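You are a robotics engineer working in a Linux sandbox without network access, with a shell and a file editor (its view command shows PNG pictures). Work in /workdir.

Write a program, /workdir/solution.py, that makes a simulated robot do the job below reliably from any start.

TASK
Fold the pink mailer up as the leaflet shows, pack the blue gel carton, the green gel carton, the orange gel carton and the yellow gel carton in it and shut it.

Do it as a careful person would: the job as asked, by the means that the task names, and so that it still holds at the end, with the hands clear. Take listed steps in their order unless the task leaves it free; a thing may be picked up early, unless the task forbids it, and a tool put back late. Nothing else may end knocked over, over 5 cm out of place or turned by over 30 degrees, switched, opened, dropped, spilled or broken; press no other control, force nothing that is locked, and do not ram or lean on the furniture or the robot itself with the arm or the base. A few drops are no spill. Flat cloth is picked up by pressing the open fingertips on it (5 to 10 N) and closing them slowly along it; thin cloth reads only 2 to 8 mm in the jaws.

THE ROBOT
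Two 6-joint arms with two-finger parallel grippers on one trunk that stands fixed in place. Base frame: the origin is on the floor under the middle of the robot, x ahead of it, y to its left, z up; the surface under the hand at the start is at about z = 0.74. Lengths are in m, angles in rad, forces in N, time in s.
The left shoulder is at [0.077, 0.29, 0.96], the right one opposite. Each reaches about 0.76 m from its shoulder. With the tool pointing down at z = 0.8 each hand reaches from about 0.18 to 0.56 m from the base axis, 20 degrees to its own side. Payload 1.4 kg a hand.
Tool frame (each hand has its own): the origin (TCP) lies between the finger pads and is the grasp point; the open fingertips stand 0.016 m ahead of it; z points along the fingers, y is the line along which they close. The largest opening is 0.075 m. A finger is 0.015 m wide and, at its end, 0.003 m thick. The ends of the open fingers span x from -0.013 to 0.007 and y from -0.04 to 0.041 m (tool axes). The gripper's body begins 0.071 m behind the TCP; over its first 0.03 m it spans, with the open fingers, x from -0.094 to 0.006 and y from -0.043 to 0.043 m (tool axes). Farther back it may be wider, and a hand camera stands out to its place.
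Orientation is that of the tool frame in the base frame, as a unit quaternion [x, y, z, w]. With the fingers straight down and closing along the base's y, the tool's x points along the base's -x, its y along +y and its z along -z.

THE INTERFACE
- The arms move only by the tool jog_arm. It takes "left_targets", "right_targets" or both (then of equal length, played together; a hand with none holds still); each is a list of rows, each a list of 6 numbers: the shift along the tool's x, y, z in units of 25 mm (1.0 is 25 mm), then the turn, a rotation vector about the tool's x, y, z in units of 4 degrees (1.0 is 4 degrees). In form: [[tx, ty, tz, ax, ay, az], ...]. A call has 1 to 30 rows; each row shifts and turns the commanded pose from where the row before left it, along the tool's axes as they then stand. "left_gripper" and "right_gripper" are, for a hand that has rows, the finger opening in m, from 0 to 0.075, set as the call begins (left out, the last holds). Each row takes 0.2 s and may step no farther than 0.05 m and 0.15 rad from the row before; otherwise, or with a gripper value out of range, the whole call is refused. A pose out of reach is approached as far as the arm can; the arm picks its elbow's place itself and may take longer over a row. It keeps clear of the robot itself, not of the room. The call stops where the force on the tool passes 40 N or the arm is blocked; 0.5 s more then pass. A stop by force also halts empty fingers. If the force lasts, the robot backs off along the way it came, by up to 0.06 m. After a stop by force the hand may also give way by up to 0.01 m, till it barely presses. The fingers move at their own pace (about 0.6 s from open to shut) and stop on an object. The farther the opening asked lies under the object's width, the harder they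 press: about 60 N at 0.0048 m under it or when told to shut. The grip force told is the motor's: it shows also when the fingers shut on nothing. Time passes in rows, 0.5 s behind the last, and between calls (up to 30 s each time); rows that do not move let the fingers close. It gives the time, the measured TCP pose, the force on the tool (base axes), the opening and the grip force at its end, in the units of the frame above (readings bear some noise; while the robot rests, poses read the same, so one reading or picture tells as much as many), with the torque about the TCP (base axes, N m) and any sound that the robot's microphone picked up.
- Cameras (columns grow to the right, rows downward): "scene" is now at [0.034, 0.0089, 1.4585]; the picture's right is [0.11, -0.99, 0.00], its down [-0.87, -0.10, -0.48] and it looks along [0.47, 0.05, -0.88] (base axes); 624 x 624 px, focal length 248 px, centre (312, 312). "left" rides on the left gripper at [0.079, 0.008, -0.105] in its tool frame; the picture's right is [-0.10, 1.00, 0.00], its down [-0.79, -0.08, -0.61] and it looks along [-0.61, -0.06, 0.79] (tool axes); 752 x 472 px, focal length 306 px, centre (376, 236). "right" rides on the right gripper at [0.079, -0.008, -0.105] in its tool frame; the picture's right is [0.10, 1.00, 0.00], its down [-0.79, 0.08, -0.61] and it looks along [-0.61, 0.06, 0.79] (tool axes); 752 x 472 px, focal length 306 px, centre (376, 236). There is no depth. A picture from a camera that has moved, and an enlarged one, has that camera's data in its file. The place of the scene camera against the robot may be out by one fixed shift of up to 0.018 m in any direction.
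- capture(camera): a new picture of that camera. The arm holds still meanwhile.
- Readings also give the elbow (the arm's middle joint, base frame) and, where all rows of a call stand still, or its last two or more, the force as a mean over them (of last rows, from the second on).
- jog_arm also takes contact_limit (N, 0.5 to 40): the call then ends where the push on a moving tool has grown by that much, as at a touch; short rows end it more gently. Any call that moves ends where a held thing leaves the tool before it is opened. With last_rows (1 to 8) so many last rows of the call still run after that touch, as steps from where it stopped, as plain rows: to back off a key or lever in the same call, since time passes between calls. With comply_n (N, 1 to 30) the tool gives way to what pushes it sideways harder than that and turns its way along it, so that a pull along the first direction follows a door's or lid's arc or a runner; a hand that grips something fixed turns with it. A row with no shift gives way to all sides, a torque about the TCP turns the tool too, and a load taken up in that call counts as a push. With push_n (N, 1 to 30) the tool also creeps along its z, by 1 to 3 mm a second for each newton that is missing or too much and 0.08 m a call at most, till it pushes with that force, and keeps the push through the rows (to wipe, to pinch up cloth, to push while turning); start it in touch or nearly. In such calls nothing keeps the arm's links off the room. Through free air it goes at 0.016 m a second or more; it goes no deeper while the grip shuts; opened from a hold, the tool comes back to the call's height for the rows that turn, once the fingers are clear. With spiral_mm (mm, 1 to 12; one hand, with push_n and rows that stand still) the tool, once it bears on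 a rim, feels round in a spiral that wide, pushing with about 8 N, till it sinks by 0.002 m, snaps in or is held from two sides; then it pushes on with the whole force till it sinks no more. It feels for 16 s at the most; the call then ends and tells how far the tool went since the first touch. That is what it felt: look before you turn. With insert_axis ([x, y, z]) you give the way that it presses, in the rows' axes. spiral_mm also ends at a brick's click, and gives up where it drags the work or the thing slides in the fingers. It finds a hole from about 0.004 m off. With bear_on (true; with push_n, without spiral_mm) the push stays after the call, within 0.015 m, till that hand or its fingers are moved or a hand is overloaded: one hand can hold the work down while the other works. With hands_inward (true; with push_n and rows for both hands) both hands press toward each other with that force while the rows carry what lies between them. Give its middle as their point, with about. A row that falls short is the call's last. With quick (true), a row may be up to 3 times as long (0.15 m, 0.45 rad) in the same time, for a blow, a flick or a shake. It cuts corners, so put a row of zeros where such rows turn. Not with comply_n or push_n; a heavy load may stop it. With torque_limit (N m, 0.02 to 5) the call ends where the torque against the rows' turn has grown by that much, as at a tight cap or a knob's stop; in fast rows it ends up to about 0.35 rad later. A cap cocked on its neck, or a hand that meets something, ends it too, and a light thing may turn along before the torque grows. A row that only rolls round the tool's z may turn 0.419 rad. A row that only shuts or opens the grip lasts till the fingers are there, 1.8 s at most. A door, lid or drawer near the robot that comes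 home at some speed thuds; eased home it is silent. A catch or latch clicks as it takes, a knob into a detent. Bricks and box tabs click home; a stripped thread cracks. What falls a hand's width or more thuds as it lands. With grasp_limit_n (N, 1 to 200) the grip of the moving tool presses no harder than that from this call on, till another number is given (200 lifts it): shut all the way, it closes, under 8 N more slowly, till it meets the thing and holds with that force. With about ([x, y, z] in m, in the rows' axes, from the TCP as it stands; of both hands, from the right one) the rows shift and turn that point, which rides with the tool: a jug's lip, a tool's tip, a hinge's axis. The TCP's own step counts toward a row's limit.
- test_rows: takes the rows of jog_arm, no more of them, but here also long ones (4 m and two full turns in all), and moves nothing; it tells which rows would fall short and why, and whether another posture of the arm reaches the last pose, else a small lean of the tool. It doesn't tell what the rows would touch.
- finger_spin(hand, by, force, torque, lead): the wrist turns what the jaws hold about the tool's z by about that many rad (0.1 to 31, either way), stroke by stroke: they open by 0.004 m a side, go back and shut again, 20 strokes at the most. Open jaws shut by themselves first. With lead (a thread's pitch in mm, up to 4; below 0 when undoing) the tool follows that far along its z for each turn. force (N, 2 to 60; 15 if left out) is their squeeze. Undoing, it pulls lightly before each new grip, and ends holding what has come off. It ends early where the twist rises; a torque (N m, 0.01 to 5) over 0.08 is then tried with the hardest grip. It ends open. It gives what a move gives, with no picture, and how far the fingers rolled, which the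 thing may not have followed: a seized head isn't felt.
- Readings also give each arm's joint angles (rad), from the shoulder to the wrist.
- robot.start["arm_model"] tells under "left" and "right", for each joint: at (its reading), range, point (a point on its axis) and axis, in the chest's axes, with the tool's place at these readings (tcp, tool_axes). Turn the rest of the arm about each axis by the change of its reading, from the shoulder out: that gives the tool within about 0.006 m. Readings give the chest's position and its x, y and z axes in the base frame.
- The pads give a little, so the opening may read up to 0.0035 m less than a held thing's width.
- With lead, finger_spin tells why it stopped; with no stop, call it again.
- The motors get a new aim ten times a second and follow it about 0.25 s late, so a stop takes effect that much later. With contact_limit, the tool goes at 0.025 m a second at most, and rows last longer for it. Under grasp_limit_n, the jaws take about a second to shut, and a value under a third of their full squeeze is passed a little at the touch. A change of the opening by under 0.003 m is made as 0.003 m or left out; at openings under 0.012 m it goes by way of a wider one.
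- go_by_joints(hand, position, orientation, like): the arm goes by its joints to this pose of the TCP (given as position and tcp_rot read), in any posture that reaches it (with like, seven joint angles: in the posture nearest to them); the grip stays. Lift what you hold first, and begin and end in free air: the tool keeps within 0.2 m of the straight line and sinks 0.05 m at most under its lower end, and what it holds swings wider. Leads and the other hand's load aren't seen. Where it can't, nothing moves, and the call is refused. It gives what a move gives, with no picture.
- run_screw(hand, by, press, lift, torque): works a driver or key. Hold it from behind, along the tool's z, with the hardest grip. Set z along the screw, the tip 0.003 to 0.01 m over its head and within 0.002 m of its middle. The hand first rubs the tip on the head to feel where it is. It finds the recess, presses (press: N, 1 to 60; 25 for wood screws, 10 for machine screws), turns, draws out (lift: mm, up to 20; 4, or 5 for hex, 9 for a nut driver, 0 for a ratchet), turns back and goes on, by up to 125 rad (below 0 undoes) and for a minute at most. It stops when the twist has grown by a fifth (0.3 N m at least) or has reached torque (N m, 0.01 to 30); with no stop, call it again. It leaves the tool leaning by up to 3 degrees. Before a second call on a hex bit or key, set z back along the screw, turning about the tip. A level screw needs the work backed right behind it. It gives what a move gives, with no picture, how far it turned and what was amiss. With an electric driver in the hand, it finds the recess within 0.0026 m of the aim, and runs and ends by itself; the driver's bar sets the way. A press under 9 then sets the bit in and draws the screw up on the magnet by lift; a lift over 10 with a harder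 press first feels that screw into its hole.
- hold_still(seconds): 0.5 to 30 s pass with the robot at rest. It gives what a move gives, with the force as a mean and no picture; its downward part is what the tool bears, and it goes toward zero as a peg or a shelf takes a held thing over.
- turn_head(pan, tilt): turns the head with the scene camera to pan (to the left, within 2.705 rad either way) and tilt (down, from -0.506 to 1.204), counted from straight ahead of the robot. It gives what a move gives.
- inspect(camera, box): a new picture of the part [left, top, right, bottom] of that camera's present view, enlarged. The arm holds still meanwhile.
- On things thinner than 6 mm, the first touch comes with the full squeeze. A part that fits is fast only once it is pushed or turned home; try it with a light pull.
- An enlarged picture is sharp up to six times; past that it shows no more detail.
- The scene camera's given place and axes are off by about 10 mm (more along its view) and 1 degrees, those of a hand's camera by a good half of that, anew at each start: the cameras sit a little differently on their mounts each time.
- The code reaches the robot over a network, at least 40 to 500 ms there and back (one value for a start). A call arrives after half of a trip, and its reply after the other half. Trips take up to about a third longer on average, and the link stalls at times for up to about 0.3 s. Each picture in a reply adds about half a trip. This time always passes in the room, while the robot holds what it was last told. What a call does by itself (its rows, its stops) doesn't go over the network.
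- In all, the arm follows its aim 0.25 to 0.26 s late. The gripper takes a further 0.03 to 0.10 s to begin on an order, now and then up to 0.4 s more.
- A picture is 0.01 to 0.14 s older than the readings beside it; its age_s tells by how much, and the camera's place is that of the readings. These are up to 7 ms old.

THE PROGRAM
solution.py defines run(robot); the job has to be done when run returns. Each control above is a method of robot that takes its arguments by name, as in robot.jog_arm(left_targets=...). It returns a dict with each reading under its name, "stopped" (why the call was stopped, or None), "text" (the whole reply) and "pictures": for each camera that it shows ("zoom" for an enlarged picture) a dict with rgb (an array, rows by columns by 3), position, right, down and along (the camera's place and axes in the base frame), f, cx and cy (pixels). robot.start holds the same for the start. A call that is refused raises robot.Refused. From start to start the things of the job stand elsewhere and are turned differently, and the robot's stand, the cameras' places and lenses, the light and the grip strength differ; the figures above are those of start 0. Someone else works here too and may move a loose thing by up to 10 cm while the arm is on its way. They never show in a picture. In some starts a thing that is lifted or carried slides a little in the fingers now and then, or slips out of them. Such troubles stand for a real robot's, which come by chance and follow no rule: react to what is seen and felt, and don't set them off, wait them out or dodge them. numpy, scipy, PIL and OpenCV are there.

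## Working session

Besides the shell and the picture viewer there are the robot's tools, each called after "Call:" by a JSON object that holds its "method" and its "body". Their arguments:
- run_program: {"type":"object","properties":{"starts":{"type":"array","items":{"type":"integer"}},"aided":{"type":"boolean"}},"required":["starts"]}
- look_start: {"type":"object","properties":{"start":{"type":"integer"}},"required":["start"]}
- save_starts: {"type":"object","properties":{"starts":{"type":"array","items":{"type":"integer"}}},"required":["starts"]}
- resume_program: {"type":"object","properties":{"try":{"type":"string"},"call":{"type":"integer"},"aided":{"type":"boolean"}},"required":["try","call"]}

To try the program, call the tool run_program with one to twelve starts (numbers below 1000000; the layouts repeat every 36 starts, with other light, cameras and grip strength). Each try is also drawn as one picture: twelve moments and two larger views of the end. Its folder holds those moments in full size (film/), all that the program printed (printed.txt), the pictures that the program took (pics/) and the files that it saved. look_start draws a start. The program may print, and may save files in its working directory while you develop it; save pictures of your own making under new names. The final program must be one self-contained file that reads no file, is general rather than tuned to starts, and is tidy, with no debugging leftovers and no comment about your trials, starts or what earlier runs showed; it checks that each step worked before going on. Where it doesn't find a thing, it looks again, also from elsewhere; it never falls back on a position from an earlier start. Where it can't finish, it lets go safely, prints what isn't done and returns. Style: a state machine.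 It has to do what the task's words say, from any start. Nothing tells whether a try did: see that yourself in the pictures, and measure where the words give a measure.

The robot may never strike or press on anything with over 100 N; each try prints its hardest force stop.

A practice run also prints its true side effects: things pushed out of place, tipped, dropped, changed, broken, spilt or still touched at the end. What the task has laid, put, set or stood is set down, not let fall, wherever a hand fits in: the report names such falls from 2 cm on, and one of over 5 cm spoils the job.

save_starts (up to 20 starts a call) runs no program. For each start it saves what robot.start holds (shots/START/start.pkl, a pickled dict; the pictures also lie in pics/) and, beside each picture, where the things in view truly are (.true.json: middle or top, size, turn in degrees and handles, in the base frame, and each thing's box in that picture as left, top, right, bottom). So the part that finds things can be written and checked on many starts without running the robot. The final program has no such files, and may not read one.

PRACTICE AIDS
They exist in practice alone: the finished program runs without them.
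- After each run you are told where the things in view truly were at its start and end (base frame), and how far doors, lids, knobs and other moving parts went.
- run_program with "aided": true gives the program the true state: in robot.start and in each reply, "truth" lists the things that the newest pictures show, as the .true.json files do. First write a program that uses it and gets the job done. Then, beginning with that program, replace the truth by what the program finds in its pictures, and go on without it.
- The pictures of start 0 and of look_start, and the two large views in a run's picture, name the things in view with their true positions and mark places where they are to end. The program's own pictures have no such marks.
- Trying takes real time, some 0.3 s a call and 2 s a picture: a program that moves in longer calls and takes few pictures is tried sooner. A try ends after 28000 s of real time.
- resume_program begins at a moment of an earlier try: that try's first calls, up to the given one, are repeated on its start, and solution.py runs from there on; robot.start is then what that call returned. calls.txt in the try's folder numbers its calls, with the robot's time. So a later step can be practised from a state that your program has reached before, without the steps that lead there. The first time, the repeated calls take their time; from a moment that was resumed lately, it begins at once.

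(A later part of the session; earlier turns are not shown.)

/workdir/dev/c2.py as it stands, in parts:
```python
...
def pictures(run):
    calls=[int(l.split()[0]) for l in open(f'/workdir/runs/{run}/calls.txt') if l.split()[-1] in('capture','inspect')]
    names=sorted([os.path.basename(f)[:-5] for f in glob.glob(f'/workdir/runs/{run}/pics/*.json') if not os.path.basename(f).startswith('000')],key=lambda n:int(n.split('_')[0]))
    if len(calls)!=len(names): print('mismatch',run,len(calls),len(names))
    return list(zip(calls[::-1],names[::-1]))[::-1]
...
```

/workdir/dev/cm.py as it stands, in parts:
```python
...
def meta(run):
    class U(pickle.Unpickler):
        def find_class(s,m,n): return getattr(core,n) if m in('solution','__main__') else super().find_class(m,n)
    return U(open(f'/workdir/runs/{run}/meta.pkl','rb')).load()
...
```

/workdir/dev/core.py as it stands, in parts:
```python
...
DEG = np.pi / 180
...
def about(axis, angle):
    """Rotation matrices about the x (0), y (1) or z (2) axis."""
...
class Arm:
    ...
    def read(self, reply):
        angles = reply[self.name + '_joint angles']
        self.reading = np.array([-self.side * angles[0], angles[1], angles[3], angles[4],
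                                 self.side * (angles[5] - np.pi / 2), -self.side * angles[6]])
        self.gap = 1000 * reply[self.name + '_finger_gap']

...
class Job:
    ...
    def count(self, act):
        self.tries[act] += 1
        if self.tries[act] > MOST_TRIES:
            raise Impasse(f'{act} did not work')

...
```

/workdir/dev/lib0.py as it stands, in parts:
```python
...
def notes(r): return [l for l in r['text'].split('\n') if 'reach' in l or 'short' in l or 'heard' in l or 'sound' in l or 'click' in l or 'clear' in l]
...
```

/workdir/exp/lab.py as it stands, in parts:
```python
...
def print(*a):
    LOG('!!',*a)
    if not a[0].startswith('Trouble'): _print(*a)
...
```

```bash
cd /workdir && ls -l --time-style=+%H:%M runs/081_start*/notes.txt runs/081_start*/film.png | awk '{print $6,$7}' | tr '\n' ' '; echo; awk '/== close/{n++} n==1||n==2' runs/081_start67/notes.txt | cut -c1-150 | head -50; echo; awk '/== close/{n++} n==1' runs/081_start43/notes.txt | cut -c1-150
```

```text
00:00 runs/081_start43/film.png 04:45 runs/081_start43/notes.txt 00:00 runs/081_start44/film.png 04:40 runs/081_start44/notes.txt 00:00 runs/081_start50/film.png 04:22 runs/081_start50/notes.txt 00:00 runs/081_start52/film.png 04:37 runs/081_start52/notes.txt 00:00 runs/081_start57/film.png 04:51 runs/081_start57/notes.txt 00:00 runs/081_start61/film.png 04:42 runs/081_start61/notes.txt 00:00 runs/081_start63/film.png 04:08 runs/081_start63/notes.txt 00:00 runs/081_start67/film.png 04:49 runs/081_start67/notes.txt 00:00 runs/081_start73/film.png 04:40 runs/081_start73/notes.txt 00:00 runs/081_start89/film.png 04:48 runs/081_start89/notes.txt 00:00 runs/081_start92/film.png 04:41 runs/081_start92/notes.txt 
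== close (middle) R 0.0 t2211
   tip [ 20.   97.8 208.8] z [-8.3 -1.5 -5.4] x [ 5.6 -2.2 -8. ]
   check 283 9
 at 2    r c1132 gap 50.8 lag 1 1 -2 rot -0 -0 -0 F -0 -0 -0 W 1 12 | lid=-10 tuck=68 RBE=90 | mv 0 0 -0 
 at 3    r c1134 gap 50.8 lag -1 -2 1 rot -0 0 -0 F 0 -1 -2 W 1 2 | lid=-2 tuck=75 | mv 0 0 -0 
 at 4    r c1136 gap 43.6 lag 4 -3 -13 rot -1 -2 0 F 0 -1 -2 W 1 8 | lid=13 tuck=71 RFE=90 | mv 0 0 -0 
 at 5    r c1139 gap 43.6 lag 0 5 3 rot 1 0 -0 F -1 -1 -1 W 1 10 | lid=15 Lw=90 | mv -0 -34 -6 
 at 6    r c1141 gap 43.6 lag -2 6 6 rot 1 1 -0 F -1 -1 -2 W 1 8 | lid=24 | mv -1 -49 -9 
 at 7    r c1143 gap 43.6 lag -4 5 6 rot 1 1 0 F -1 -0 -5 W 1 6 | lid=44 | mv -2 -53 -9 
 at 8    r c1144 gap 43.6 lag -6 -2 -0 rot -1 1 1 F 1 -1 -1 W 1 2 | lid=70 | mv -2 -53 -9 
 at 9    r c1145 gap 43.6 lag -2 2 -0 rot 1 1 0 F 2 1 -2 W 0 8 | lid=80 | mv -2 -53 -9 
 at 10   r c1148 gap 60.1 lag 5 -12 -4 rot -2 -1 0 F 0 -2 -2 W 0 7 | lid=84 tuck=66 | mv 6 -77 -14 
 at 11   r c1149 gap 63.0 lag 5 -8 8 rot -1 -2 0 F -1 2 -9 W 1 11 | F=91 lid=86 tuck=56 | mv 7 -78 -14 
 at 12   r c1150 gap 63.0 lag 7 -5 20 rot -1 -1 0 F -4 6 -19 W 0 21 | tuck=48 | mv 7 -78 -14 
 held    r c1151 gap 63.0 lag 7 -6 19 rot -1 -1 0 F -4 6 -19 W 0 21 | tuck=42 | mv 6 -78 -14 
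 at 13   r c1152 gap 63.4 lag 6 -5 17 rot 0 -1 0 F -5 7 -15 W 1 16 |  | mv 6 -78 -14 
## c1157 close (middle) R 0.0 -> lid=54 tuck=40 | (307,54,-16) moved 79 d0.10
== close (middle) L 0.1 t2273
   tip [-40.  -50.9 146.5] z [ 2.8  4.  -8.7] x [ 9.6 -1.1  2.5]
   check 174 6
 at 2    l c1169 gap 50.8 lag -0 -0 -2 rot -0 0 0 F 1 1 -2 W 3 2 | F=91 tuck=57 RFE=90 LFE=90 LBE=90 Lw=89 | mv -1 1 1 
 at 3    l c1171 gap 50.8 lag -2 -2 -2 rot -1 0 0 F 1 2 -2 W 2 1 | lid=62 tuck=77 | mv -1 1 1 
 at 4    l c1173 gap 43.9 lag -5 -1 -4 rot -0 1 1 F -1 1 1 W 5 2 | lid=70 tuck=78 | mv 1 18 -4 
 at 5    l c1176 gap 61.2 lag 1 -6 -2 rot -1 -0 -0 F -1 -2 1 W 3 2 | lid=81 tuck=70 | mv 1 18 -4 
 at 6    l c1177 gap 60.8 lag 2 -5 0 rot -1 -0 -1 F 3 1 -7 W 6 1 | lid=86 tuck=61 | mv 1 18 -4 
 at 7    l c1178 gap 60.8 lag 3 8 7 rot 2 -1 -0 F 4 3 -11 W 12 1 | lid=87 tuck=50 | mv 6 25 -7 
 held    l c1179 gap 60.8 lag 3 8 7 rot 2 -1 -0 F 4 3 -11 W 12 1 | tuck=48 | mv 6 25 -7 
 at 8    l c1180 gap 60.8 lag 4 9 7 rot 2 -2 -0 F 1 0 -2 W 4 1 | tuck=56 | mv 6 25 -7 
## c1185 close (middle) L 0.1 -> lid=56 tuck=54 | (334,46,-26) moved 28 d0.06

== close (middle) R 0.0 t2346
   tip [  0.   99.1 211.3] z [-8.3 -1.4 -5.4] x [ 5.6 -2.1 -8. ]
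   check 290 3
 at 2    r c1064 gap 50.3 lag 1 1 -4 rot -0 -0 0 F -1 0 -1 W 1 12 | lid=-13 tuck=70 Rw=89 | mv -0 -2 0 
 at 3    r c1066 gap 50.3 lag -0 -1 -0 rot -0 -0 -0 F -1 -0 -2 W 1 8 | lid=-6 tuck=80 | mv -0 -2 0 
 at 4    r c1068 gap 43.5 lag -0 -7 -2 rot -2 -0 0 F -0 -0 -4 W 1 7 | lid=-7 tuck=108 | mv -0 -2 0 
 at 5    r c1071 gap 43.9 lag 0 4 1 rot 1 0 0 F -0 0 -4 W 1 7 | lid=11 tuck=115 | mv -0 -2 0 
 at 6    r c1073 gap 41.5 lag -0 9 6 rot 1 0 -0 F -1 1 -6 W 1 7 | lid=25 tuck=117 | mv -0 -2 0 
 at 7    r c1075 gap 41.5 lag 0 -5 -4 rot -1 -0 0 F -0 2 -6 W 1 9 | lid=53 tuck=113 | mv -0 -2 0 
 at 8    r c1076 gap 41.7 lag 1 -2 -6 rot -1 -1 0 F 1 1 -2 W 1 11 | lid=66 tuck=109 | mv 1 4 1 
 at 9    r c1077 gap 41.1 lag 0 9 0 rot 2 0 -0 F 1 1 -3 W 1 8 | lid=72 tuck=102 | mv 1 15 0 
 at 10   r c1080 gap 60.5 lag 4 -10 -2 rot -2 -1 0 F 0 -3 -1 W 1 2 | lid=79 tuck=99 | mv 6 -7 -2 
 at 11   r c1081 gap 60.4 lag 3 -7 -0 rot -1 -1 -0 F -1 -1 -3 W 0 6 | F=90 lid=85 tuck=94 | mv 6 -7 -2 
 at 12   r c1082 gap 60.4 lag 3 -6 1 rot -0 -1 -0 F -1 2 -8 W 1 5 | lid=91 tuck=89 | mv 6 -7 -2 
 held    r c1083 gap 60.4 lag 4 -5 1 rot -0 -1 -0 F -1 1 -7 W 1 8 |  | mv 6 -7 -2 
 at 13   r c1084 gap 60.4 lag -7 4 5 rot 2 1 -0 F -0 -1 4 W 1 7 |  | mv 6 -7 -2 
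## c1089 close (middle) R 0.0 -> lid=91 tuck=90 | (374,55,-5) moved 8 d0.03
## c1092 (look) ->  | (374,55,-5) moved 0 d0.03
!! Done: the mailer is folded, packed and shut.
```

```bash
cd /workdir && awk '/== roll first/{n++} n==1' runs/081_start57/notes.txt | cut -c1-165 | head -90
```

```text
== roll first side (right) RL 0.2 t1363
   tip [166.4 -30.   67.1] z [-7.8  2.8 -5.7] x [-2.2 -9.6 -1.6]
   tip [-62.3   6.7  57.8] z [ 5.8  1.  -8.1] x [8.  1.  5.9]
   check 277 11
 touch   l c679 gap 72.9 lag 3 1 5 rot 0 -1 -0 F 1 1 -3 W 7 1 | RBE=88 LBE=92 | mv -0 1 1 
 hold    l c680 gap 72.5 lag 3 -9 -1 rot -1 -0 -1 F 0 1 -9 W 17 1 | B=80 LBE=96 | mv -1 3 -0 
 cinch   l c681 gap 63.2 lag 0 -7 -3 rot -1 0 -0 F 1 2 -9 W 16 1 | F=81 B=82 LFE=87 LBE=95 | mv -1 3 -0 
 cinch   l c682 gap 53.4 lag 0 -5 -2 rot -1 0 -0 F 1 2 -8 W 17 2 | F=86 B=84 LFE=85 | mv -1 3 -0 
 cinch   l c683 gap 44.9 lag -0 -4 -2 rot -1 1 -0 F 1 3 -8 W 15 1 | F=89 B=86 LFE=84 | mv -1 3 -0 
 cinch   l c684 gap 37.1 lag 0 -3 -0 rot -1 -0 0 F 0 4 -8 W 18 1 | F=92 B=87 LFE=86 LBE=96 | mv -1 3 -0 
 cinch   l c685 gap 29.3 lag 0 -3 1 rot -1 -0 0 F 1 5 -9 W 18 0 | B=85 LBE=92 | mv -1 4 -0 
 at 2    r c692 gap 44.1 lag -0 -1 -1 rot -0 0 0 F -2 1 -2 W 17 5 | Ro=42 Rt=50 Ri=9 | mv -1 4 -0 
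 at 3    r c694 gap 44.1 lag 1 1 -1 rot 0 -0 -1 F -3 1 -2 W 17 2 | Ro=57 Ri=13 | mv -1 4 -0 
 at 4    r c695 gap 44.1 lag 0 -0 1 rot 0 0 -0 F -3 0 -3 W 16 4 | Ro=69 | mv -1 4 -0 
 at 5    r c696 gap 47.2 lag -3 1 5 rot 0 1 0 F -2 0 -2 W 16 5 | RFE=89 Ro=80 | mv -1 4 -0 
 at 6    r c697 gap 47.2 lag -1 0 1 rot 0 0 0 F -2 -0 -1 W 16 4 | RBE=89 Ro=88 | mv -1 4 -0 
 at 7    r c698 gap 50.3 lag 1 -0 -2 rot -0 -0 -0 F -2 0 -4 W 15 5 | Ro=86 Rt=69 Ri=19 | mv -1 4 -0 
 at 8    r c699 gap 50.3 lag 4 -1 -4 rot -1 -1 -0 F -1 -0 -5 W 16 5 | Rt=80 Ri=29 | mv -1 4 -0 
 at 9    r c700 gap 45.2 lag -0 -1 0 rot -0 1 0 F 0 0 -5 W 15 6 | Rt=86 Ri=33 | mv -1 4 -0 
 at 10   r c701 gap 41.3 lag -3 1 6 rot 0 1 -0 F -0 1 -4 W 16 4 | Rt=84 Ri=49 | mv -1 4 -0 
 at 11   r c702 gap 37.8 lag -3 2 3 rot 1 1 -0 F 0 0 -1 W 16 10 | Ro=88 Rt=82 Ri=65 | mv -1 4 -0 
 at 12   r c703 gap 31.6 lag -4 4 3 rot 1 0 -0 F -0 1 -6 W 16 3 | Ro=90 Rt=88 Ri=67 | mv -1 4 -0 
   STOP stopped in row 1 (right hand): the held thing left the tool; the commanded pose is now the measured one
 at 13   r c707 gap 14.0 lag -6 4 6 rot 1 1 0 F 1 -0 -5 W 17 7 | B=84 Rt=71 Ri=103 LBE=89 | mv -2 5 -0 
 squeezedr c716 gap 8.6 lag -3 3 0 rot 1 1 -0 F 1 -0 -1 W 16 2 | Rt=68 Ri=112 LBE=88 | mv -2 6 -0  u101.99 h1.54
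 squeezedr c723 gap 8.6 lag -3 3 1 rot 0 1 -0 F 1 0 -0 W 15 1 | LFE=84 LBE=87 | mv -1 7 -0  u101.96 h1.45
 seat 0.8 7r c725 gap 9.0 lag -3 1 -1 rot -0 1 -0 F -1 1 -9 W 16 10 | LFE=82 | mv -1 7 -0  u101.84 h1.45
 seat 1.1 6r c726 gap 9.0 lag -3 2 1 rot 0 1 -0 F -1 1 -10 W 15 10 |  | mv -1 7 -0  u101.95 h1.44
 seat 1.3 7r c727 gap 9.0 lag -3 1 2 rot -0 1 -0 F -2 1 -11 W 15 11 | Ri=111 | mv -1 7 -0  u101.95 h1.43
 seat 1.6 9r c728 gap 9.0 lag -3 1 2 rot -0 1 -0 F -2 1 -13 W 15 13 | Rt=69 | mv -1 7 -0  u101.94 h1.41
 seat 1.8 11r c729 gap 9.0 lag -4 1 3 rot -0 1 -0 F -2 1 -15 W 16 14 |  | mv -1 7 -0  u102.05 h1.39
 seat 2.0 13r c730 gap 9.4 lag -4 1 3 rot -0 1 -0 F -3 1 -17 W 16 15 |  | mv -1 7 -0  u101.93 h1.38
 seat 2.2 16r c731 gap 9.4 lag -4 1 -4 rot -0 2 -1 F -2 -0 -15 W 16 14 |  | mv -1 7 -0  u101.92 h1.35
 seat 2.2 13r c732 gap 9.4 lag -4 0 -3 rot -0 2 -0 F -2 0 -13 W 16 12 |  | mv -1 7 -0  u101.91 h1.34
 seat 2.2 10r c733 gap 9.4 lag -4 1 -2 rot -0 2 -1 F -2 0 -11 W 15 11 |  | mv -1 7 -0  u101.91 h1.34
 seat 2.2 9r c734 gap 9.4 lag -5 1 -0 rot -0 2 -0 F -2 0 -10 W 15 10 |  | mv -1 7 -0  u102.02 h1.33
 seat 2.2 9r c735 gap 9.4 lag -5 1 1 rot -0 2 -0 F -2 1 -11 W 15 11 |  | mv -1 7 -0  u102.02 h1.33
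 seat 2.2 10r c736 gap 9.4 lag -5 1 2 rot -0 2 -0 F -2 1 -13 W 16 12 |  | mv -1 7 -0  u102.02 h1.33
 squeezedr c744 gap 8.6 lag -2 3 1 rot 1 0 -0 F 1 -0 -0 W 15 4 | Rt=68 Ri=112 LFE=81 LBE=86 | mv 0 8 -0  u102.10 h1.53
 seat 0.8 10r c746 gap 9.0 lag -2 1 -1 rot 0 1 -0 F -1 0 -10 W 14 10 | LFE=80 | mv 0 8 -0  u101.99 h1.53
 seat 1.1 9r c747 gap 9.0 lag -3 1 0 rot 0 1 -0 F -2 1 -11 W 15 10 |  | mv 0 8 -0  u101.87 h1.51
 seat 1.3 9r c748 gap 9.0 lag -3 1 2 rot 0 1 -0 F -2 1 -12 W 15 12 |  | mv 0 8 -0  u101.98 h1.51
 seat 1.6 10r c749 gap 9.0 lag -3 1 3 rot 0 1 -0 F -3 1 -14 W 15 13 |  | mv 0 8 -0  u101.97 h1.49
 seat 1.8 13r c750 gap 9.0 lag -3 0 4 rot -0 1 -0 F -3 1 -18 W 15 16 |  | mv 0 8 -0  u101.96 h1.47
 seat 2.0 16r c751 gap 9.4 lag -4 -1 3 rot -0 2 -0 F -3 1 -19 W 14 18 | Ri=111 | mv 0 8 -0  u101.95 h1.43
 seat 2.2 18r c752 gap 9.4 lag -4 -1 -10 rot -1 1 -1 F -3 -0 -16 W 16 13 | Rt=70 | mv 0 8 -0  u102.04 h1.38
 squeezedr c759 gap 8.6 lag -1 2 -1 rot 0 0 -0 F 1 -0 -2 W 15 3 | LFE=79 LBE=84 Lo=2 | mv 1 8 -0  u101.93 h1.37
 seat 0.8 6r c761 gap 9.4 lag -1 1 -5 rot 0 0 -0 F -0 -0 -6 W 14 4 | LFE=77 LBE=83 | mv 1 8 -0  u101.93 h1.37
 seat 1.1 4r c762 gap 9.4 lag -1 1 -4 rot 0 0 -0 F -1 0 -5 W 13 5 |  | mv 1 8 -0  u101.93 h1.37
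 seat 1.3 4r c763 gap 9.4 lag -1 1 -2 rot -0 1 -0 F -1 0 -6 W 14 5 |  | mv 1 8 -0  u102.04 h1.37
 seat 1.6 4r c764 gap 9.4 lag -1 1 -0 rot -0 1 -0 F -1 1 -7 W 15 4 |  | mv 1 8 -0  u102.04 h1.37
 seat 1.8 4r c765 gap 9.4 lag -1 1 0 rot -0 1 -0 F -2 1 -7 W 14 7 |  | mv 1 8 -0  u102.04 h1.37
 seat 2.0 4r c766 gap 9.4 lag -2 1 2 rot -0 1 -0 F -2 1 -8 W 13 8 |  | mv 1 8 -0  u102.04 h1.37
 seat 2.2 6r c767 gap 9.4 lag -2 0 3 rot -0 1 -0 F -2 1 -11 W 15 9 |  | mv 1 8 -0  u102.04 h1.37
 seat 2.2 9r c768 gap 9.4 lag -3 -0 3 rot -0 1 -0 F -2 1 -12 W 15 11 |  | mv 1 8 -0  u101.93 h1.37
 seat 2.2 11r c769 gap 9.4 lag -2 -0 1 rot -0 1 -0 F -2 1 -13 W 16 12 |  | mv 1 8 -0  u101.93 h1.37
 seat 2.2 12r c770 gap 9.4 lag -2 0 0 rot -0 1 -1 F -2 1 -14 W 15 12 |  | mv 1 8 -0  u101.92 h1.36
 seat 2.2 12r c771 gap 9.4 lag -2 1 0 rot -0 1 -1 F -2 1 -14 W 14 12 |  | mv 1 8 -0  u101.92 h1.36
 seat 2.2 12r c772 gap 9.4 lag -2 0 -1 rot -0 1 -1 F -2 0 -13 W 15 13 |  | mv 1 8 -0  u101.92 h1.35
 squeezedr c780 gap 8.6 lag -1 2 1 rot 0 0 -0 F 0 0 -1 W 14 2 |  | mv 2 9 -0  u102.05 h1.41
 seat 0.8 11r c782 gap 9.0 lag -1 -0 -7 rot -0 0 -1 F -1 0 -10 W 14 9 | LFE=73 LBE=82 | mv 2 9 -0  u101.94 h1.41
 seat 1.1 8r c783 gap 9.0 lag -1 -0 -5 rot -0 0 -1 F -2 0 -9 W 14 8 |  | mv 2 9 -0  u101.94 h1.41
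 seat 1.3 5r c784 gap 9.0 lag -1 1 -3 rot -0 1 -1 F -2 0 -7 W 14 7 |  | mv 2 9 -0  u101.94 h1.41
 seat 1.6 4r c785 gap 9.0 lag -1 1 -2 rot -0 1 -1 F -3 1 -7 W 15 6 |  | mv 2 9 -0  u102.05 h1.41
 seat 1.8 4r c786 gap 9.0 lag -2 0 -0 rot -1 1 -1 F -4 1 -8 W 15 7 |  | mv 2 9 -0  u102.05 h1.41
 seat 2.0 4r c787 gap 9.0 lag -2 0 2 rot -1 1 -1 F -4 1 -8 W 13 7 |  | mv 2 9 -0  u101.95 h1.43
 seat 2.2 5r c788 gap 9.0 lag -2 -0 3 rot -1 1 -1 F -5 1 -10 W 14 8 |  | mv 2 9 -0  u101.95 h1.43
 seat 2.2 7r c789 gap 9.0 lag -3 -1 4 rot -1 1 -1 F -5 1 -13 W 14 11 |  | mv 2 9 -0  u101.95 h1.43
 seat 2.2 10r c790 gap 9.0 lag -3 -1 5 rot -1 2 -1 F -5 1 -16 W 15 14 |  | mv 2 9 -0  u101.94 h1.41
 seat 2.2 13r c791 gap 9.0 lag -2 -2 6 rot -1 2 -1 F -5 2 -19 W 15 18 |  | mv 2 9 -0  u101.94 h1.40
 seat 2.2 16r c792 gap 9.0 lag -3 -2 7 rot -1 2 -1 F -5 2 -23 W 13 21 |  | mv 2 9 -0  u101.93 h1.37
 seat 2.2 19r c793 gap 9.4 lag -3 -1 -0 rot -1 2 -1 F -4 1 -23 W 14 20 |  | mv 2 9 -0  u101.91 h1.33
 squeezedr c799 gap 9.0 lag -0 1 -2 rot 0 0 0 F 0 -0 -2 W 15 1 | LFE=74 | mv 2 10 -0  u101.92 h1.35
 seat 0.8 8r c801 gap 9.0 lag 0 -0 -9 rot -1 1 -1 F -0 -1 -6 W 13 7 | LFE=71 LBE=80 | mv 2 10 -0  u102.03 h1.35
 seat 1.1 5r c802 gap 9.0 lag -1 -0 -7 rot -1 1 -0 F -1 -0 -4 W 15 4 |  | mv 2 10 -0  u102.03 h1.35
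 seat 1.3 4r c803 gap 9.0 lag -1 -1 -5 rot -1 1 -0 F -1 -0 -4 W 14 5 |  | mv 2 10 -0  u101.92 h1.36
 seat 1.6 4r c804 gap 9.0 lag -1 -0 -4 rot -1 1 -1 F -2 0 -5 W 15 4 |  | mv 2 10 -0  u101.92 h1.36
 seat 1.8 4r c805 gap 9.0 lag -2 -0 -2 rot -1 1 -1 F -2 0 -6 W 15 5 |  | mv 2 10 -0  u102.03 h1.36
 seat 2.0 4r c806 gap 9.0 lag -1 -1 -1 rot -1 1 -1 F -3 0 -6 W 14 7 |  | mv 2 10 -0  u102.03 h1.36
 seat 2.2 4r c807 gap 9.0 lag -3 -1 1 rot -1 1 -0 F -3 1 -8 W 14 6 |  | mv 2 10 -0  u102.03 h1.36
 seat 2.2 5r c808 gap 9.0 lag -2 -1 2 rot -1 1 -0 F -3 1 -8 W 14 9 |  | mv 2 10 -0  u102.03 h1.36
 seat 2.2 6r c809 gap 9.0 lag -2 -1 4 rot -1 2 -1 F -3 1 -10 W 14 10 |  | mv 2 10 -0  u102.03 h1.36
 seat 2.2 9r c810 gap 9.0 lag -2 -1 4 rot -1 1 -0 F -4 1 -14 W 15 14 |  | mv 2 10 -0  u101.92 h1.36
 seat 2.2 12r c811 gap 9.0 lag -2 -3 5 rot -1 1 -0 F -4 1 -17 W 13 16 |  | mv 2 10 -0  u102.03 h1.35
 seat 2.2 15r c812 gap 9.4 lag -2 -2 -3 rot -1 2 -1 F -3 -0 -16 W 15 13 |  | mv 2 10 -0  u102.02 h1.33
## c821 roll first side (right) RL 0.2 -> F=83 B=81 RFE=84 Ro=52 Rt=53 Ri=62 LFE=72 LBE=80 | (393,99,-1) moved 11 d0.02
```

```bash
cd /workdir && cat > dev/seat.py <<'EOF'
import sys,re,glob
for f in sorted(sum((glob.glob('/workdir/runs/%s_start*/notes.txt'%r) for r in sys.argv[1:]),[])):
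    L=open(f).read().split('\n'); i=0
    for i,l in enumerate(L):
        if l.startswith('== roll') or l.startswith('== seat'):
            j=next(k for k in range(i,len(L)) if L[k].startswith('##') or k==len(L)-1); B=L[i:j]
            ang={}
            for x in B:
                if x.startswith(' seat'): break
                ang.update(re.findall(r' (F|B)=(\d+)',x))
            seats=[x for x in B if x.startswith(' seat')]; rounds=sum(x.startswith(' seat 0.8') for x in seats)
            clicks=[k for k,x in enumerate(B) if 'SOUND' in x and 'click' in x]
            at=''
            if clicks:
                nx=B[clicks[-1]+1] if clicks[-1]+1<len(B) else ''; at=' '.join(nx.split()[:3])+' '+''.join(re.findall(r'gap (\S+)',nx))+' n%d'%sum(B[k].count('click') for k in clicks)
            sq=[x for x in B if x.startswith(' squeezed')]
            z=re.findall(r'z \[(.*?)\]',B[1])[0]; tip=re.findall(r'tip \[(.*?)\]',B[1])[0].split()[1]
            print(f.split('/')[-2][1:].replace('_start',':'),l[3:].split(' t')[0].replace(' side',''),'v',tip,'z',z,ang,'rounds',rounds,'steps',len(seats),'flat',re.findall(r'gap (\S+)',sq[-1])[0] if sq else '','|',at)
EOF
python3 dev/seat.py 080 081
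```

```text
80:36 roll first (right) RL 0.3 v -20. z -7.4  4.1 -5.4 {'F': '85', 'B': '91'} rounds 5 steps 60 flat 8.3 | 
80:36 roll first (right) RL 0.3 v 10. z -6.9  5.3 -5.  {'F': '92', 'B': '85'} rounds 5 steps 59 flat 8.6 | seat 2.2 15r 9.4 n2
80:36 roll (left) LR 0.2 v -10. z  7.4  4.1 -5.4 {} rounds 1 steps 4 flat 8.3 | seat 1.6 9l 9.4 n2
80:38 roll first (right) RL 0.1 v -20. z -7.8  2.8 -5.7 {'F': '89', 'B': '88'} rounds 1 steps 2 flat 8.6 | seat 1.1 8r 9.2 n2
80:38 roll (left) LR 0.1 v -20. z  7.4  4.1 -5.4 {} rounds 0 steps 0 flat  | 
80:38 seat (left) LR 0.1 v -20. z  0.   4.1 -9.1 {} rounds 1 steps 4 flat 8.6 | seat 1.6 8l 9.2 n2
80:39 roll first (right) RL 0.2 v 0. z -7.4  4.1 -5.4 {'F': '91', 'B': '85'} rounds 5 steps 60 flat 9.3 |   n2
80:39 roll (left) LR 0.0 v -20. z  7.4  4.1 -5.4 {} rounds 1 steps 5 flat 8.6 | seat 1.8 8l 9.3 n2
80:40 roll first (right) RL 0.2 v -30. z -7.8  2.8 -5.7 {'B': '86', 'F': '84'} rounds 1 steps 5 flat 8.4 | seat 1.8 14r 9.6 n2
80:40 roll (left) LR 0.1 v -30. z  7.8  2.8 -5.7 {'B': '88'} rounds 0 steps 0 flat  |   n2
80:40 seat (left) LR 0.1 v -20. z  0.   4.1 -9.1 {} rounds 5 steps 60 flat 8.7 | 
80:45 roll first (right) RL 0.1 v -20. z -7.4  4.1 -5.4 {'F': '90', 'B': '89'} rounds 1 steps 3 flat 8.6 | seat 1.3 12r 9.4 n2
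80:45 roll (left) LR 0.0 v -20. z  7.4  4.1 -5.4 {} rounds 1 steps 3 flat 8.5 | seat 1.3 9l 9.2 n2
80:48 roll first (right) RL 0.2 v -30. z -7.8  2.8 -5.7 {'B': '87', 'F': '88'} rounds 0 steps 0 flat 8.6 | squeezedr c687 gap 8.6 n2
80:48 roll (left) LR 0.2 v -10. z  7.4  4.1 -5.4 {} rounds 1 steps 2 flat 8.6 | seat 1.1 7l 9.3 n2
80:56 roll first (right) RL 0.2 v -20. z -7.4  4.1 -5.4 {'B': '88', 'F': '91'} rounds 0 steps 0 flat  | 
80:56 seat (right) RL 0.0 v -30. z  0.   1.4 -9.9 {} rounds 0 steps 0 flat  | 
80:56 roll first (right) RL 0.3 v 10. z -6.1  5.3 -5.9 {'B': '89', 'F': '91'} rounds 1 steps 5 flat 8.5 | seat 1.8 7r 9.2 n2
80:56 roll (left) LR 0.1 v -20. z  7.4  4.1 -5.4 {} rounds 0 steps 0 flat  | 
80:56 seat (left) LR 0.1 v -20. z  0.   4.1 -9.1 {'F': '91'} rounds 0 steps 0 flat 8.8 | squeezedl c899 gap 8.5 n2
81:43 roll first (right) RL 0.2 v -30. z -7.8  2.8 -5.7 {'B': '86', 'F': '91'} rounds 3 steps 32 flat 8.7 | seat 2.2 12r 9.4 n2
81:43 roll (left) LR 0.1 v -10. z  7.4  4.1 -5.4 {} rounds 1 steps 4 flat 8.5 | seat 1.6 12l 9.4 n2
81:44 roll first (right) RL 0.2 v -30. z -7.8  2.8 -5.7 {'B': '86', 'F': '85'} rounds 1 steps 10 flat 8.6 | seat 2.2 15r 9.4 n2
81:44 roll (left) LR 0.0 v -30. z  7.8  2.8 -5.7 {} rounds 0 steps 0 flat  | STOP stopped in  n2
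81:52 roll first (right) RL 0.2 v -30. z -7.8  2.8 -5.7 {'B': '88', 'F': '87'} rounds 0 steps 0 flat  | at 13 r 13.0 n2
81:52 roll (left) LR 0.1 v -10. z  7.4  4.1 -5.4 {} rounds 1 steps 2 flat 8.6 | seat 1.1 8l 9.4 n2
81:57 roll first (right) RL 0.2 v -30. z -7.8  2.8 -5.7 {'B': '84', 'F': '92'} rounds 5 steps 55 flat 9.0 | 
81:57 roll first (right) RL 0.2 v 10. z -6.2  6.4 -4.5 {'B': '91', 'F': '84'} rounds 5 steps 56 flat 8.6 | 
81:57 roll first (right) RL 0.4 v -30. z -7.5  2.8 -6.1 {'B': '85', 'F': '92'} rounds 5 steps 55 flat 8.6 | 
81:57 roll first (right) RL 0.4 v 10. z -6.6  5.3 -5.4 {'B': '86', 'F': '92'} rounds 5 steps 60 flat 8.6 | 
81:57 roll first (right) RL 0.6 v 10. z -6.2  6.4 -4.5 {'B': '86', 'F': '91'} rounds 5 steps 60 flat 8.6 | 
81:57 roll first (right) RL 0.6 v -30. z -7.8  2.8 -5.7 {} rounds 0 steps 0 flat  | 
81:61 roll first (right) RL 0.2 v -30. z -7.8  2.8 -5.7 {'B': '89', 'F': '88'} rounds 0 steps 0 flat  | STOP stopped in  n2
81:61 roll (left) LR 0.0 v -20. z  7.4  4.1 -5.4 {'F': '90'} rounds 0 steps 0 flat  | 
81:61 roll (left) LR 0.3 v 10. z  6.1  5.3 -5.9 {} rounds 0 steps 0 flat  |   n2
81:67 roll first (right) RL 0.2 v -30. z -7.8  2.8 -5.7 {'B': '88', 'F': '86'} rounds 0 steps 0 flat 8.6 | squeezedr c722 gap 8.6 n2
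81:67 roll (left) LR 0.1 v -20. z  7.4  4.1 -5.4 {} rounds 1 steps 2 flat 8.6 | seat 1.1 7l 9.4 n2
81:73 roll first (right) RL 0.3 v -20. z -7.4  4.1 -5.4 {'B': '90', 'F': '87'} rounds 1 steps 4 flat 8.4 | seat 1.6 11r 9.2 n2
81:73 roll (left) LR 0.3 v -20. z  7.4  4.1 -5.4 {} rounds 1 steps 3 flat 8.4 | seat 1.3 9l 9.2 n2
81:89 roll first (right) RL 0.3 v -20. z -7.4  4.1 -5.4 {'F': '91', 'B': '90'} rounds 0 steps 0 flat  | 
81:89 roll first (right) RL 0.4 v 10. z -6.1  5.3 -5.9 {'F': '91', 'B': '87'} rounds 5 steps 58 flat 8.6 | 
81:89 seat (right) RL 0.0 v -30. z -0.   2.8 -9.6 {'F': '90'} rounds 1 steps 5 flat 8.6 | seat 1.8 16r 9.4 n2
81:89 roll (left) LR 0.0 v -30. z  7.8  2.8 -5.7 {} rounds 1 steps 2 flat 8.6 | seat 1.1 9l 9.4 n2
81:92 roll first (right) RL 0.2 v -30. z -7.8  2.8 -5.7 {'F': '92', 'B': '88'} rounds 1 steps 5 flat 8.6 | seat 1.8 12r 9.4 n2
81:92 roll (left) LR 0.0 v -20. z  7.4  4.1 -5.4 {} rounds 1 steps 2 flat 8.6 | seat 1.1 8l 9.4 n2
```

```bash
cd /workdir && sed -n 114,122p src/37_moves.py; grep -n "^def roll_track" -B14 -A48 src/37_moves.py | cut -d- -f2-
```

```text
        stations.append(Station(shape, tips, axes, gap, held=ears, force=-UP * CINCH_PRESS, spot=FINGER_BACK))
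    return Track(stations + [Station(shape, tips + UP * 45, axes, gap, touch=False)])


def free_track(stations, **facts):
    return Track(stations, GRID_NEIGHBOURS, GRID_STEP_COST, **facts)


def push_station(mailer, name, spot, moments=None, away=0.0, back=0.0, deepest=14.0):
    foot = np.c_[np.full(len(along), side * EAR_AT), along, np.full(len(along), TABLE + BOARD)] + UP * tip_reach(upright, UP)
    spot = TIP + SEAT_LEVER * PANELS[names[2]].outward @ upright
    return [Station(shape, foot + UP * 10, upright, 3 * BOARD, held=held),
            Station(shape, foot + UP * 25, upright, 16.0, held=held),
            Station(shape, foot + UP * 6, upright, 3 * BOARD, held=held, force=-UP * SEAT_PRESS, spot=spot),
            Station(shape, foot + UP * 25, upright, 24.0, held=held),
            Station(shape, foot + UP * 85, upright, 24.0, touch=False, cost=cost)]


def seat_track(angles, side):
    stations = seat_stations(at_origin(angles), side)
    return Track(stations[:-3:-1] + stations)


327:def roll_track(angles, side, steepness):
    """One finger stands the outer wall up; the other rolls the curled flap over the ears and down inside."""
    names = outer, top, inner = flap_names(side)
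    mailer, panel, (upright, along, _) = at_origin(angles), PANELS[inner], flap_ways(side)
    held, rest, stations = names + ear_names(side), np.array([angles[name] / DEG for name in names]), []
    for *folds, out, push, tilt in [(*rest, 34, 0.0, 54)] + ROLL:
        ahead = np.clip((rest[2] - 10 - (folds[2] if stations else 15)) / 20, 0, 1)
        folds, out = np.maximum(folds, rest), out + ahead * (14 - out)
        shape = flap_shape(mailer, side, folds)
        tilted = turn(-tilt * DEG * np.interp(sum(folds), [130, 190], [steepness, 1]) * panel.axis)
        axes, across, normal = tilted @ upright, tilted @ panel.outward, shape.way(outer, UP)
        tips, gap, prop = under(shape, inner, out, along, axes), 44.0, 0.0
        if not stations:
            away, start = -shape.way(inner, UP), tips + across * gap / 2
            stations = [Station(shape, start + 15 * away - 30 * axes[:, :, 2], axes, gap, touch=False),
                        Station(shape, start + 8 * away, axes, gap)]
        if folds[0] > 65 or ahead > 0.5:
            gap = (BOARD / 2 + (tips.mean(0) - shape.point(outer, PANELS[outer].hinge)) @ normal) / -(across @ normal)
            prop = (3.9 * (folds[0] - 46) - push * (out + WALL * np.cos(sum(folds[1:]) * DEG))) / 58 * (push > 0)
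        stations.append(Station(shape, tips + across * gap / 2, axes, gap, held=held, force=push * shape.way(inner, UP) + prop * normal))
    return Track(stations + seat_stations(mailer, side))


def pinch_drag(angles):
    """The fingers come down over the standing front wall and pinch it."""
    mailer, edges = at_origin(angles), [(u, -LID_AT) for u in (-70, -40, 40, 70)]
    pinch = pinch_ways('front', edges, (0, 1, 0), np.arange(-50, 51, 10) * DEG)[0]
    return [Station(mailer, *pinch(mailer, -25.0), 30.0, touch=False), Station(mailer, *pinch(mailer), 30.0, held=['front']),
            Station(mailer, *pinch(mailer), BOARD, held=['front'])]


def press_drag(angles, spot):
    """The shut fingertips press on a spot of something, which sticks to them better than to the table."""
    mailer, tips = at_origin(angles), spot + UP * tip_reach(DOWNWARD, UP)
    return [Station(mailer, tips + UP * 35, DOWNWARD, touch=False, cost=3 * (1 + DOWNWARD[:, 2, 2])),
            Station(mailer, tips + UP * 4, DOWNWARD), Station(mailer, tips, DOWNWARD, force=-UP * DRAG_PRESS)]


def wing_track(angles, side, last):
    """The shut fingers push a wing of the standing lid over; the lid gives way a little meanwhile."""
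    mailer, name = at_origin(angles), f'{SIDES[side]} wing'
    folds = fold_angles(angles[name], last)
    moments = crease_moments(name, folds, angles[name])
    leans = 10 * DEG * np.cos(folds) * moments / moments.max()
    shapes = [mailer.folded({name: angle, 'lid': angles['lid'] + lean}) for angle, lean in zip(folds, leans)]
    return free_track(stroke_stations(shapes, name, [panel_spot(name, 43.0, 183.0)] * len(folds), [{name: m} for m in moments]))


def tuck_track(angles, last, lean):
```

```bash
cd /workdir && grep -n "^def crease_moments" -A8 src/37_moves.py | cut -d- -f2-; grep -n "'tuck'\|'lid'" src/20_card.py | cut -c1-220; python3 - <<'EOF'
import re,glob
for f in sorted(glob.glob('/workdir/runs/08[01]_start*/notes.txt')):
    L=open(f).read().split('\n')
    for i,l in enumerate(L):
        if l.startswith('== close'):
            st={}; 
            for x in L[:i]:
                if x.startswith('##'): st.update(re.findall(r' (lid|tuck)=(-?\d+)',x.split('|')[0]))
            out='%s %s u%s z%s | %s/%s'%(f.split('/')[-2][1:].replace('_start',':'),l.split()[3],L[i+1].split('[')[1].split()[0],re.findall(r'z \[(.*?)\]',L[i+1])[0].split()[0],st['lid'],st['tuck'])
            for x in L[i+1:]:
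                if x.startswith('##'): out+=' => '+x.split('->')[1][:24]; break
                if x.startswith(' at'):
                    st.update(re.findall(r' (lid|tuck)=(-?\d+)',x)); out+=' %s/%s'%(st['lid'],st['tuck']); mv=x.split('mv')[1].split()
                    if len(mv)>1 and abs(int(mv[1]))>7: out+='(%s)'%mv[1]
            print(out)
EOF
```

```text
147:def crease_moments(name, angles, rest):
    """The moment of a panel's crease while it goes through some angles; it grows no further once the crease gives."""
    outline, panel = PANELS[name].outline, PANELS[name]
    length = np.ptp(outline[abs((outline - panel.hinge) @ panel.outward) < 0.1] @ panel.axis)
    most = np.maximum(np.maximum.accumulate(angles), rest / 0.64 + 10 * DEG)
    return CREASE * length * (angles - kept(most)) / (most - kept(most))


def ear_track(angles, name, last):
42:        'lid': Panel('back', (0, LID_AT), (0, 1), rectangle(-WING_AT, WING_AT, LID_AT, TUCK_AT)),
43:        'tuck': Panel('lid', (0, TUCK_AT), (0, 1), TUCK_SHAPE + [(-u, v) for u, v in TUCK_SHAPE[::-1]])}
51:                ('wing', 'lid', WING_AT, WING_SHAPE)):
80:36 R u-0. z-7.4 | -18/67 -11/67 -5/81 -6/111 10/119 25/119 55/114 67/110(8) 72/104(23) 80/98 87/92 91/89 91/89 =>  lid=88 tuck=90 | (378,5
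80:40 L u-0. z6.4 | -18/68 -13/71 -7/88 -1/108 16/116 26/120 51/115 65/112 73/105(13) 80/98 86/93 91/88 91/88 =>  lid=88 tuck=90 | (366,6
80:45 R u20. z-8.3 | -18/62 -13/63 -6/80 -6/108 11/117 25/117 48/121 68/114 74/106(14) 80/98 87/93 91/89 91/89 =>  lid=89 tuck=90 | (357,1
80:48 R u0. z-8.3 | -17/72 -12/72 -7/85 -7/112 12/120 26/120 52/120 67/115 73/111(16) 82/97(10) 90/90(10) 92/88(10) 92/88(11) =>  lid=84 tuck=90 | (391,5
81:43 R u0. z-8.3 | -18/67 -13/70 -6/80 -7/108 11/115 25/117 53/113 66/109 72/102(15) 79/99 85/94 91/89 91/89 =>  lid=91 tuck=90 | (374,5
81:44 L u20. z8.3 | -19/66 -13/68 -8/86 -8/109 10/114 27/116 53/116 64/114 70/110(14) 78/99(-14) 87/93(-14) 91/88(-14) 91/88(-14) =>  lid=84 tuck=91 | (362,6
81:52 R u0. z-8.3 | -19/66 -13/66 -7/82 -7/108 12/119 25/117 52/114 66/111 71/105(17) 80/98 86/93 91/88 91/88 =>  lid=91 tuck=90 | (361,6
81:61 L u-0. z7.4 | -19/67 -14/67 -7/84 -0/107 12/115 24/120 49/120 61/120 72/112(12) 80/98 87/93 92/88 92/88 =>  lid=91 tuck=90 | (338,4
81:67 R u20. z-8.3 | -18/71 -10/68 -2/75 13/71 15/71(-34) 24/71(-49) 44/71(-53) 70/71(-53) 80/71(-53) 84/66(-77) 86/56(-78) 86/48(-78) 86/48(-78) =>  lid=54 tuck=40 | (307,5
81:67 L u-40. z2.8 | 54/40 54/57 62/77 70/78(18) 81/70(18) 86/61(18) 87/50(25) 87/56(25) =>  lid=56 tuck=54 | (334,4
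81:67 L u0. z4.1 | 56/54 56/61 62/80(9) 72/80(18) 82/70(17) 86/57(17) 86/46(27) 86/56(29) =>  lid=55 tuck=56 | (362,3
81:67 L u0. z-2.8 | 55/56 56/62 61/81(10) 74/81(17) 81/70(17) 86/59(17) 86/50(19) 86/51(19) =>  lid=55 tuck=55 | (379,2
81:67 R u0. z-4.1 | 55/55 55/61 64/81(10) 74/81(21) 81/70(21) 86/61(21) 87/52(25) 87/52(28) =>  lid=72 tuck=82 Rw=84 | 
81:67 R u20. z2.8 | 72/82
81:73 R u0. z-7.4 | -18/67 -13/67 -7/81 1/104 9/118 26/122 49/120 67/115 71/112(16) 79/98 87/93 91/88 91/88 =>  lid=88 tuck=90 | (365,5
81:89 L u-0. z6.4 | -17/71 -15/72 -8/95 -0/111 15/121 24/126 53/118 68/115 73/110(12) 80/98 87/92 91/88 91/88 =>  lid=87 tuck=90 | (338,6
81:92 L u0. z7.4 | -19/64 -15/64 -7/82 -2/105 11/119 25/116 50/116 62/117 71/110(19) 80/98 86/94 91/88 91/88 =>  lid=90 tuck=90 | (362,6
```

```bash
cd /workdir/dev && export OMP_NUM_THREADS=1 && grep -n "TUCK_SHAPE =\|^CREASE\|WING_SHAPE =" ../src/*.py | cut -c1-200; cat > /tmp/u.py <<'EOF'
import sys; sys.path.insert(0,'/workdir/dev')
from c2 import *
for r in sorted(glob.glob('/workdir/runs/08[01]_start*')):
    run=os.path.basename(r)
    try: M=meta(run)
    except Exception: continue
    Ls=M['looks']; k=[i for i,L in enumerate(Ls) if L['line'].startswith('close')]
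    if not k: continue
    L=Ls[k[0]-1]; a=L['result'][3]; t=L['true']; T=L['pose']
    d=(np.array(L['result'][:2])-np.array(T['centre'][:2])*1000-L['off'])@about(2,L['result'][2])[:2,:2]
    print(run,' '.join('%s %.1f/%.1f%s'%(n,a[n]/DEG,t.get(n,np.nan)/DEG,'' if L['when'].get(n,0)>L['call'] else '?') for n in('back','lid','tuck')),'pos',d.round(),[n for c,n in pictures(run) if L['call']<c<Ls[k[0]]['call']][-2:])
EOF
python3 /tmp/u.py; grep -A3 "^== close" ../runs/08[01]_start*/notes.txt | grep -c .; grep -A6 "^== close" ../runs/08[01]_start*/notes.txt | grep " at 4" | cut -c9-90 | sed 's/.notes.txt//'
```

```text
../src/20_card.py:8:WING_SHAPE = [(96.6, 131.8), (106.1, 133.8), (115.5, 138.9), (124.8, 147.3), (134.1, 158.4), (143.3, 174.2),
../src/20_card.py:10:TUCK_SHAPE = [(92.4, 258.5), (92.4, 293), (90, 303.5), (83, 311.5), (71, 315)]
../src/37_moves.py:8:CREASE = 1.3
080_start36 back 90.5/89.5? lid -17.5/-15.9? tuck 67.5/66.2? pos [1. 0.] ['1524_zoom', '1526_zoom']
080_start40 back 90.3/89.4? lid -16.0/-14.6? tuck 67.2/66.3? pos [-0.  2.] ['1435_zoom', '1437_zoom']
080_start45 back 90.0/89.4? lid -16.0/-15.1? tuck 62.1/61.4? pos [-0.  2.] ['1220_zoom', '1223_zoom']
080_start48 back 90.3/89.5? lid -16.7/-15.6? tuck 71.6/70.8? pos [ 0. -1.] ['1260_zoom', '1263_zoom']
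081_start43 back 90.3/89.3? lid -18.1/-16.8? tuck 67.2/66.6? pos [0. 2.] ['1105_zoom', '1108_zoom']
081_start44 back 90.1/89.3? lid -17.9/-16.5? tuck 65.9/65.0? pos [0. 2.] ['1103_zoom', '1106_zoom']
081_start52 back 90.0/89.3? lid -17.7/-16.6? tuck 66.7/65.9? pos [0. 1.] ['1048_zoom', '1051_zoom']
081_start61 back 90.3/89.4? lid -18.1/-16.9? tuck 66.8/65.9? pos [-1.  0.] ['1175_zoom', '1178_zoom']
081_start67 back 90.2/89.2? lid -18.3/-16.4? tuck 71.4/64.4? pos [-0. -0.] ['1173_zoom', '1176_zoom']
081_start73 back 89.9/89.4? lid -17.0/-16.1? tuck 67.5/66.6? pos [0. 1.] ['1194_zoom', '1196_zoom']
081_start89 back 90.2/89.3? lid -17.1/-15.8? tuck 68.8/68.1? pos [1. 4.] ['1306_zoom', '1308_zoom']
081_start92 back 90.5/89.3? lid -19.0/-16.9? tuck 61.4/60.8? pos [-1. -5.] ['1284_zoom', '1286_zoom']
84
080_start36- at 4    r c1485 gap 43.6 lag 1 -8 -3 rot -2 -1 0 F 0 -0 -4 
080_start40- at 4    l c1394 gap 43.5 lag 1 -7 -0 rot -1 0 -0 F -1 -0 -5
080_start45- at 4    r c1185 gap 44.5 lag -0 -6 -2 rot -1 -0 1 F -1 -0 -
080_start48- at 4    r c1222 gap 43.7 lag -0 -4 -0 rot -1 0 0 F 0 -0 -4 
081_start43- at 4    r c1068 gap 43.5 lag -0 -7 -2 rot -2 -0 0 F -0 -0 -
081_start44- at 4    l c1066 gap 43.9 lag -1 -5 -1 rot -2 0 0 F 0 -1 -4 
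081_start52- at 4    r c1015 gap 43.9 lag 0 -4 0 rot -1 -0 0 F -0 -1 -5 
081_start61- at 4    l c1137 gap 43.6 lag -0 -7 0 rot -2 -0 0 F 0 -1 -6 
081_start67- at 4    r c1136 gap 43.6 lag 4 -3 -13 rot -1 -2 0 F 0 -1 -2
081_start67- at 4    l c1173 gap 43.9 lag -5 -1 -4 rot -0 1 1 F -1 1 1 W
081_start67- at 4    l c1199 gap 45.4 lag -2 -2 -4 rot -0 1 0 F -0 2 -2 
081_start67- at 4    l c1226 gap 45.4 lag 4 -1 -8 rot -1 -1 -0 F -0 2 -3
081_start67- at 4    r c1253 gap 43.6 lag 8 2 -7 rot -0 -2 -0 F -1 2 -3 
081_start73- at 4    r c1156 gap 43.4 lag -0 -10 1 rot -2 -0 1 F -0 -0 -
081_start89- at 4    l c1268 gap 43.7 lag -0 -9 -0 rot -2 0 -0 F -1 -0 -
081_start92- at 4    l c1247 gap 44.5 lag -1 -4 3 rot -1 0 0 F 2 -1 -6 W
```

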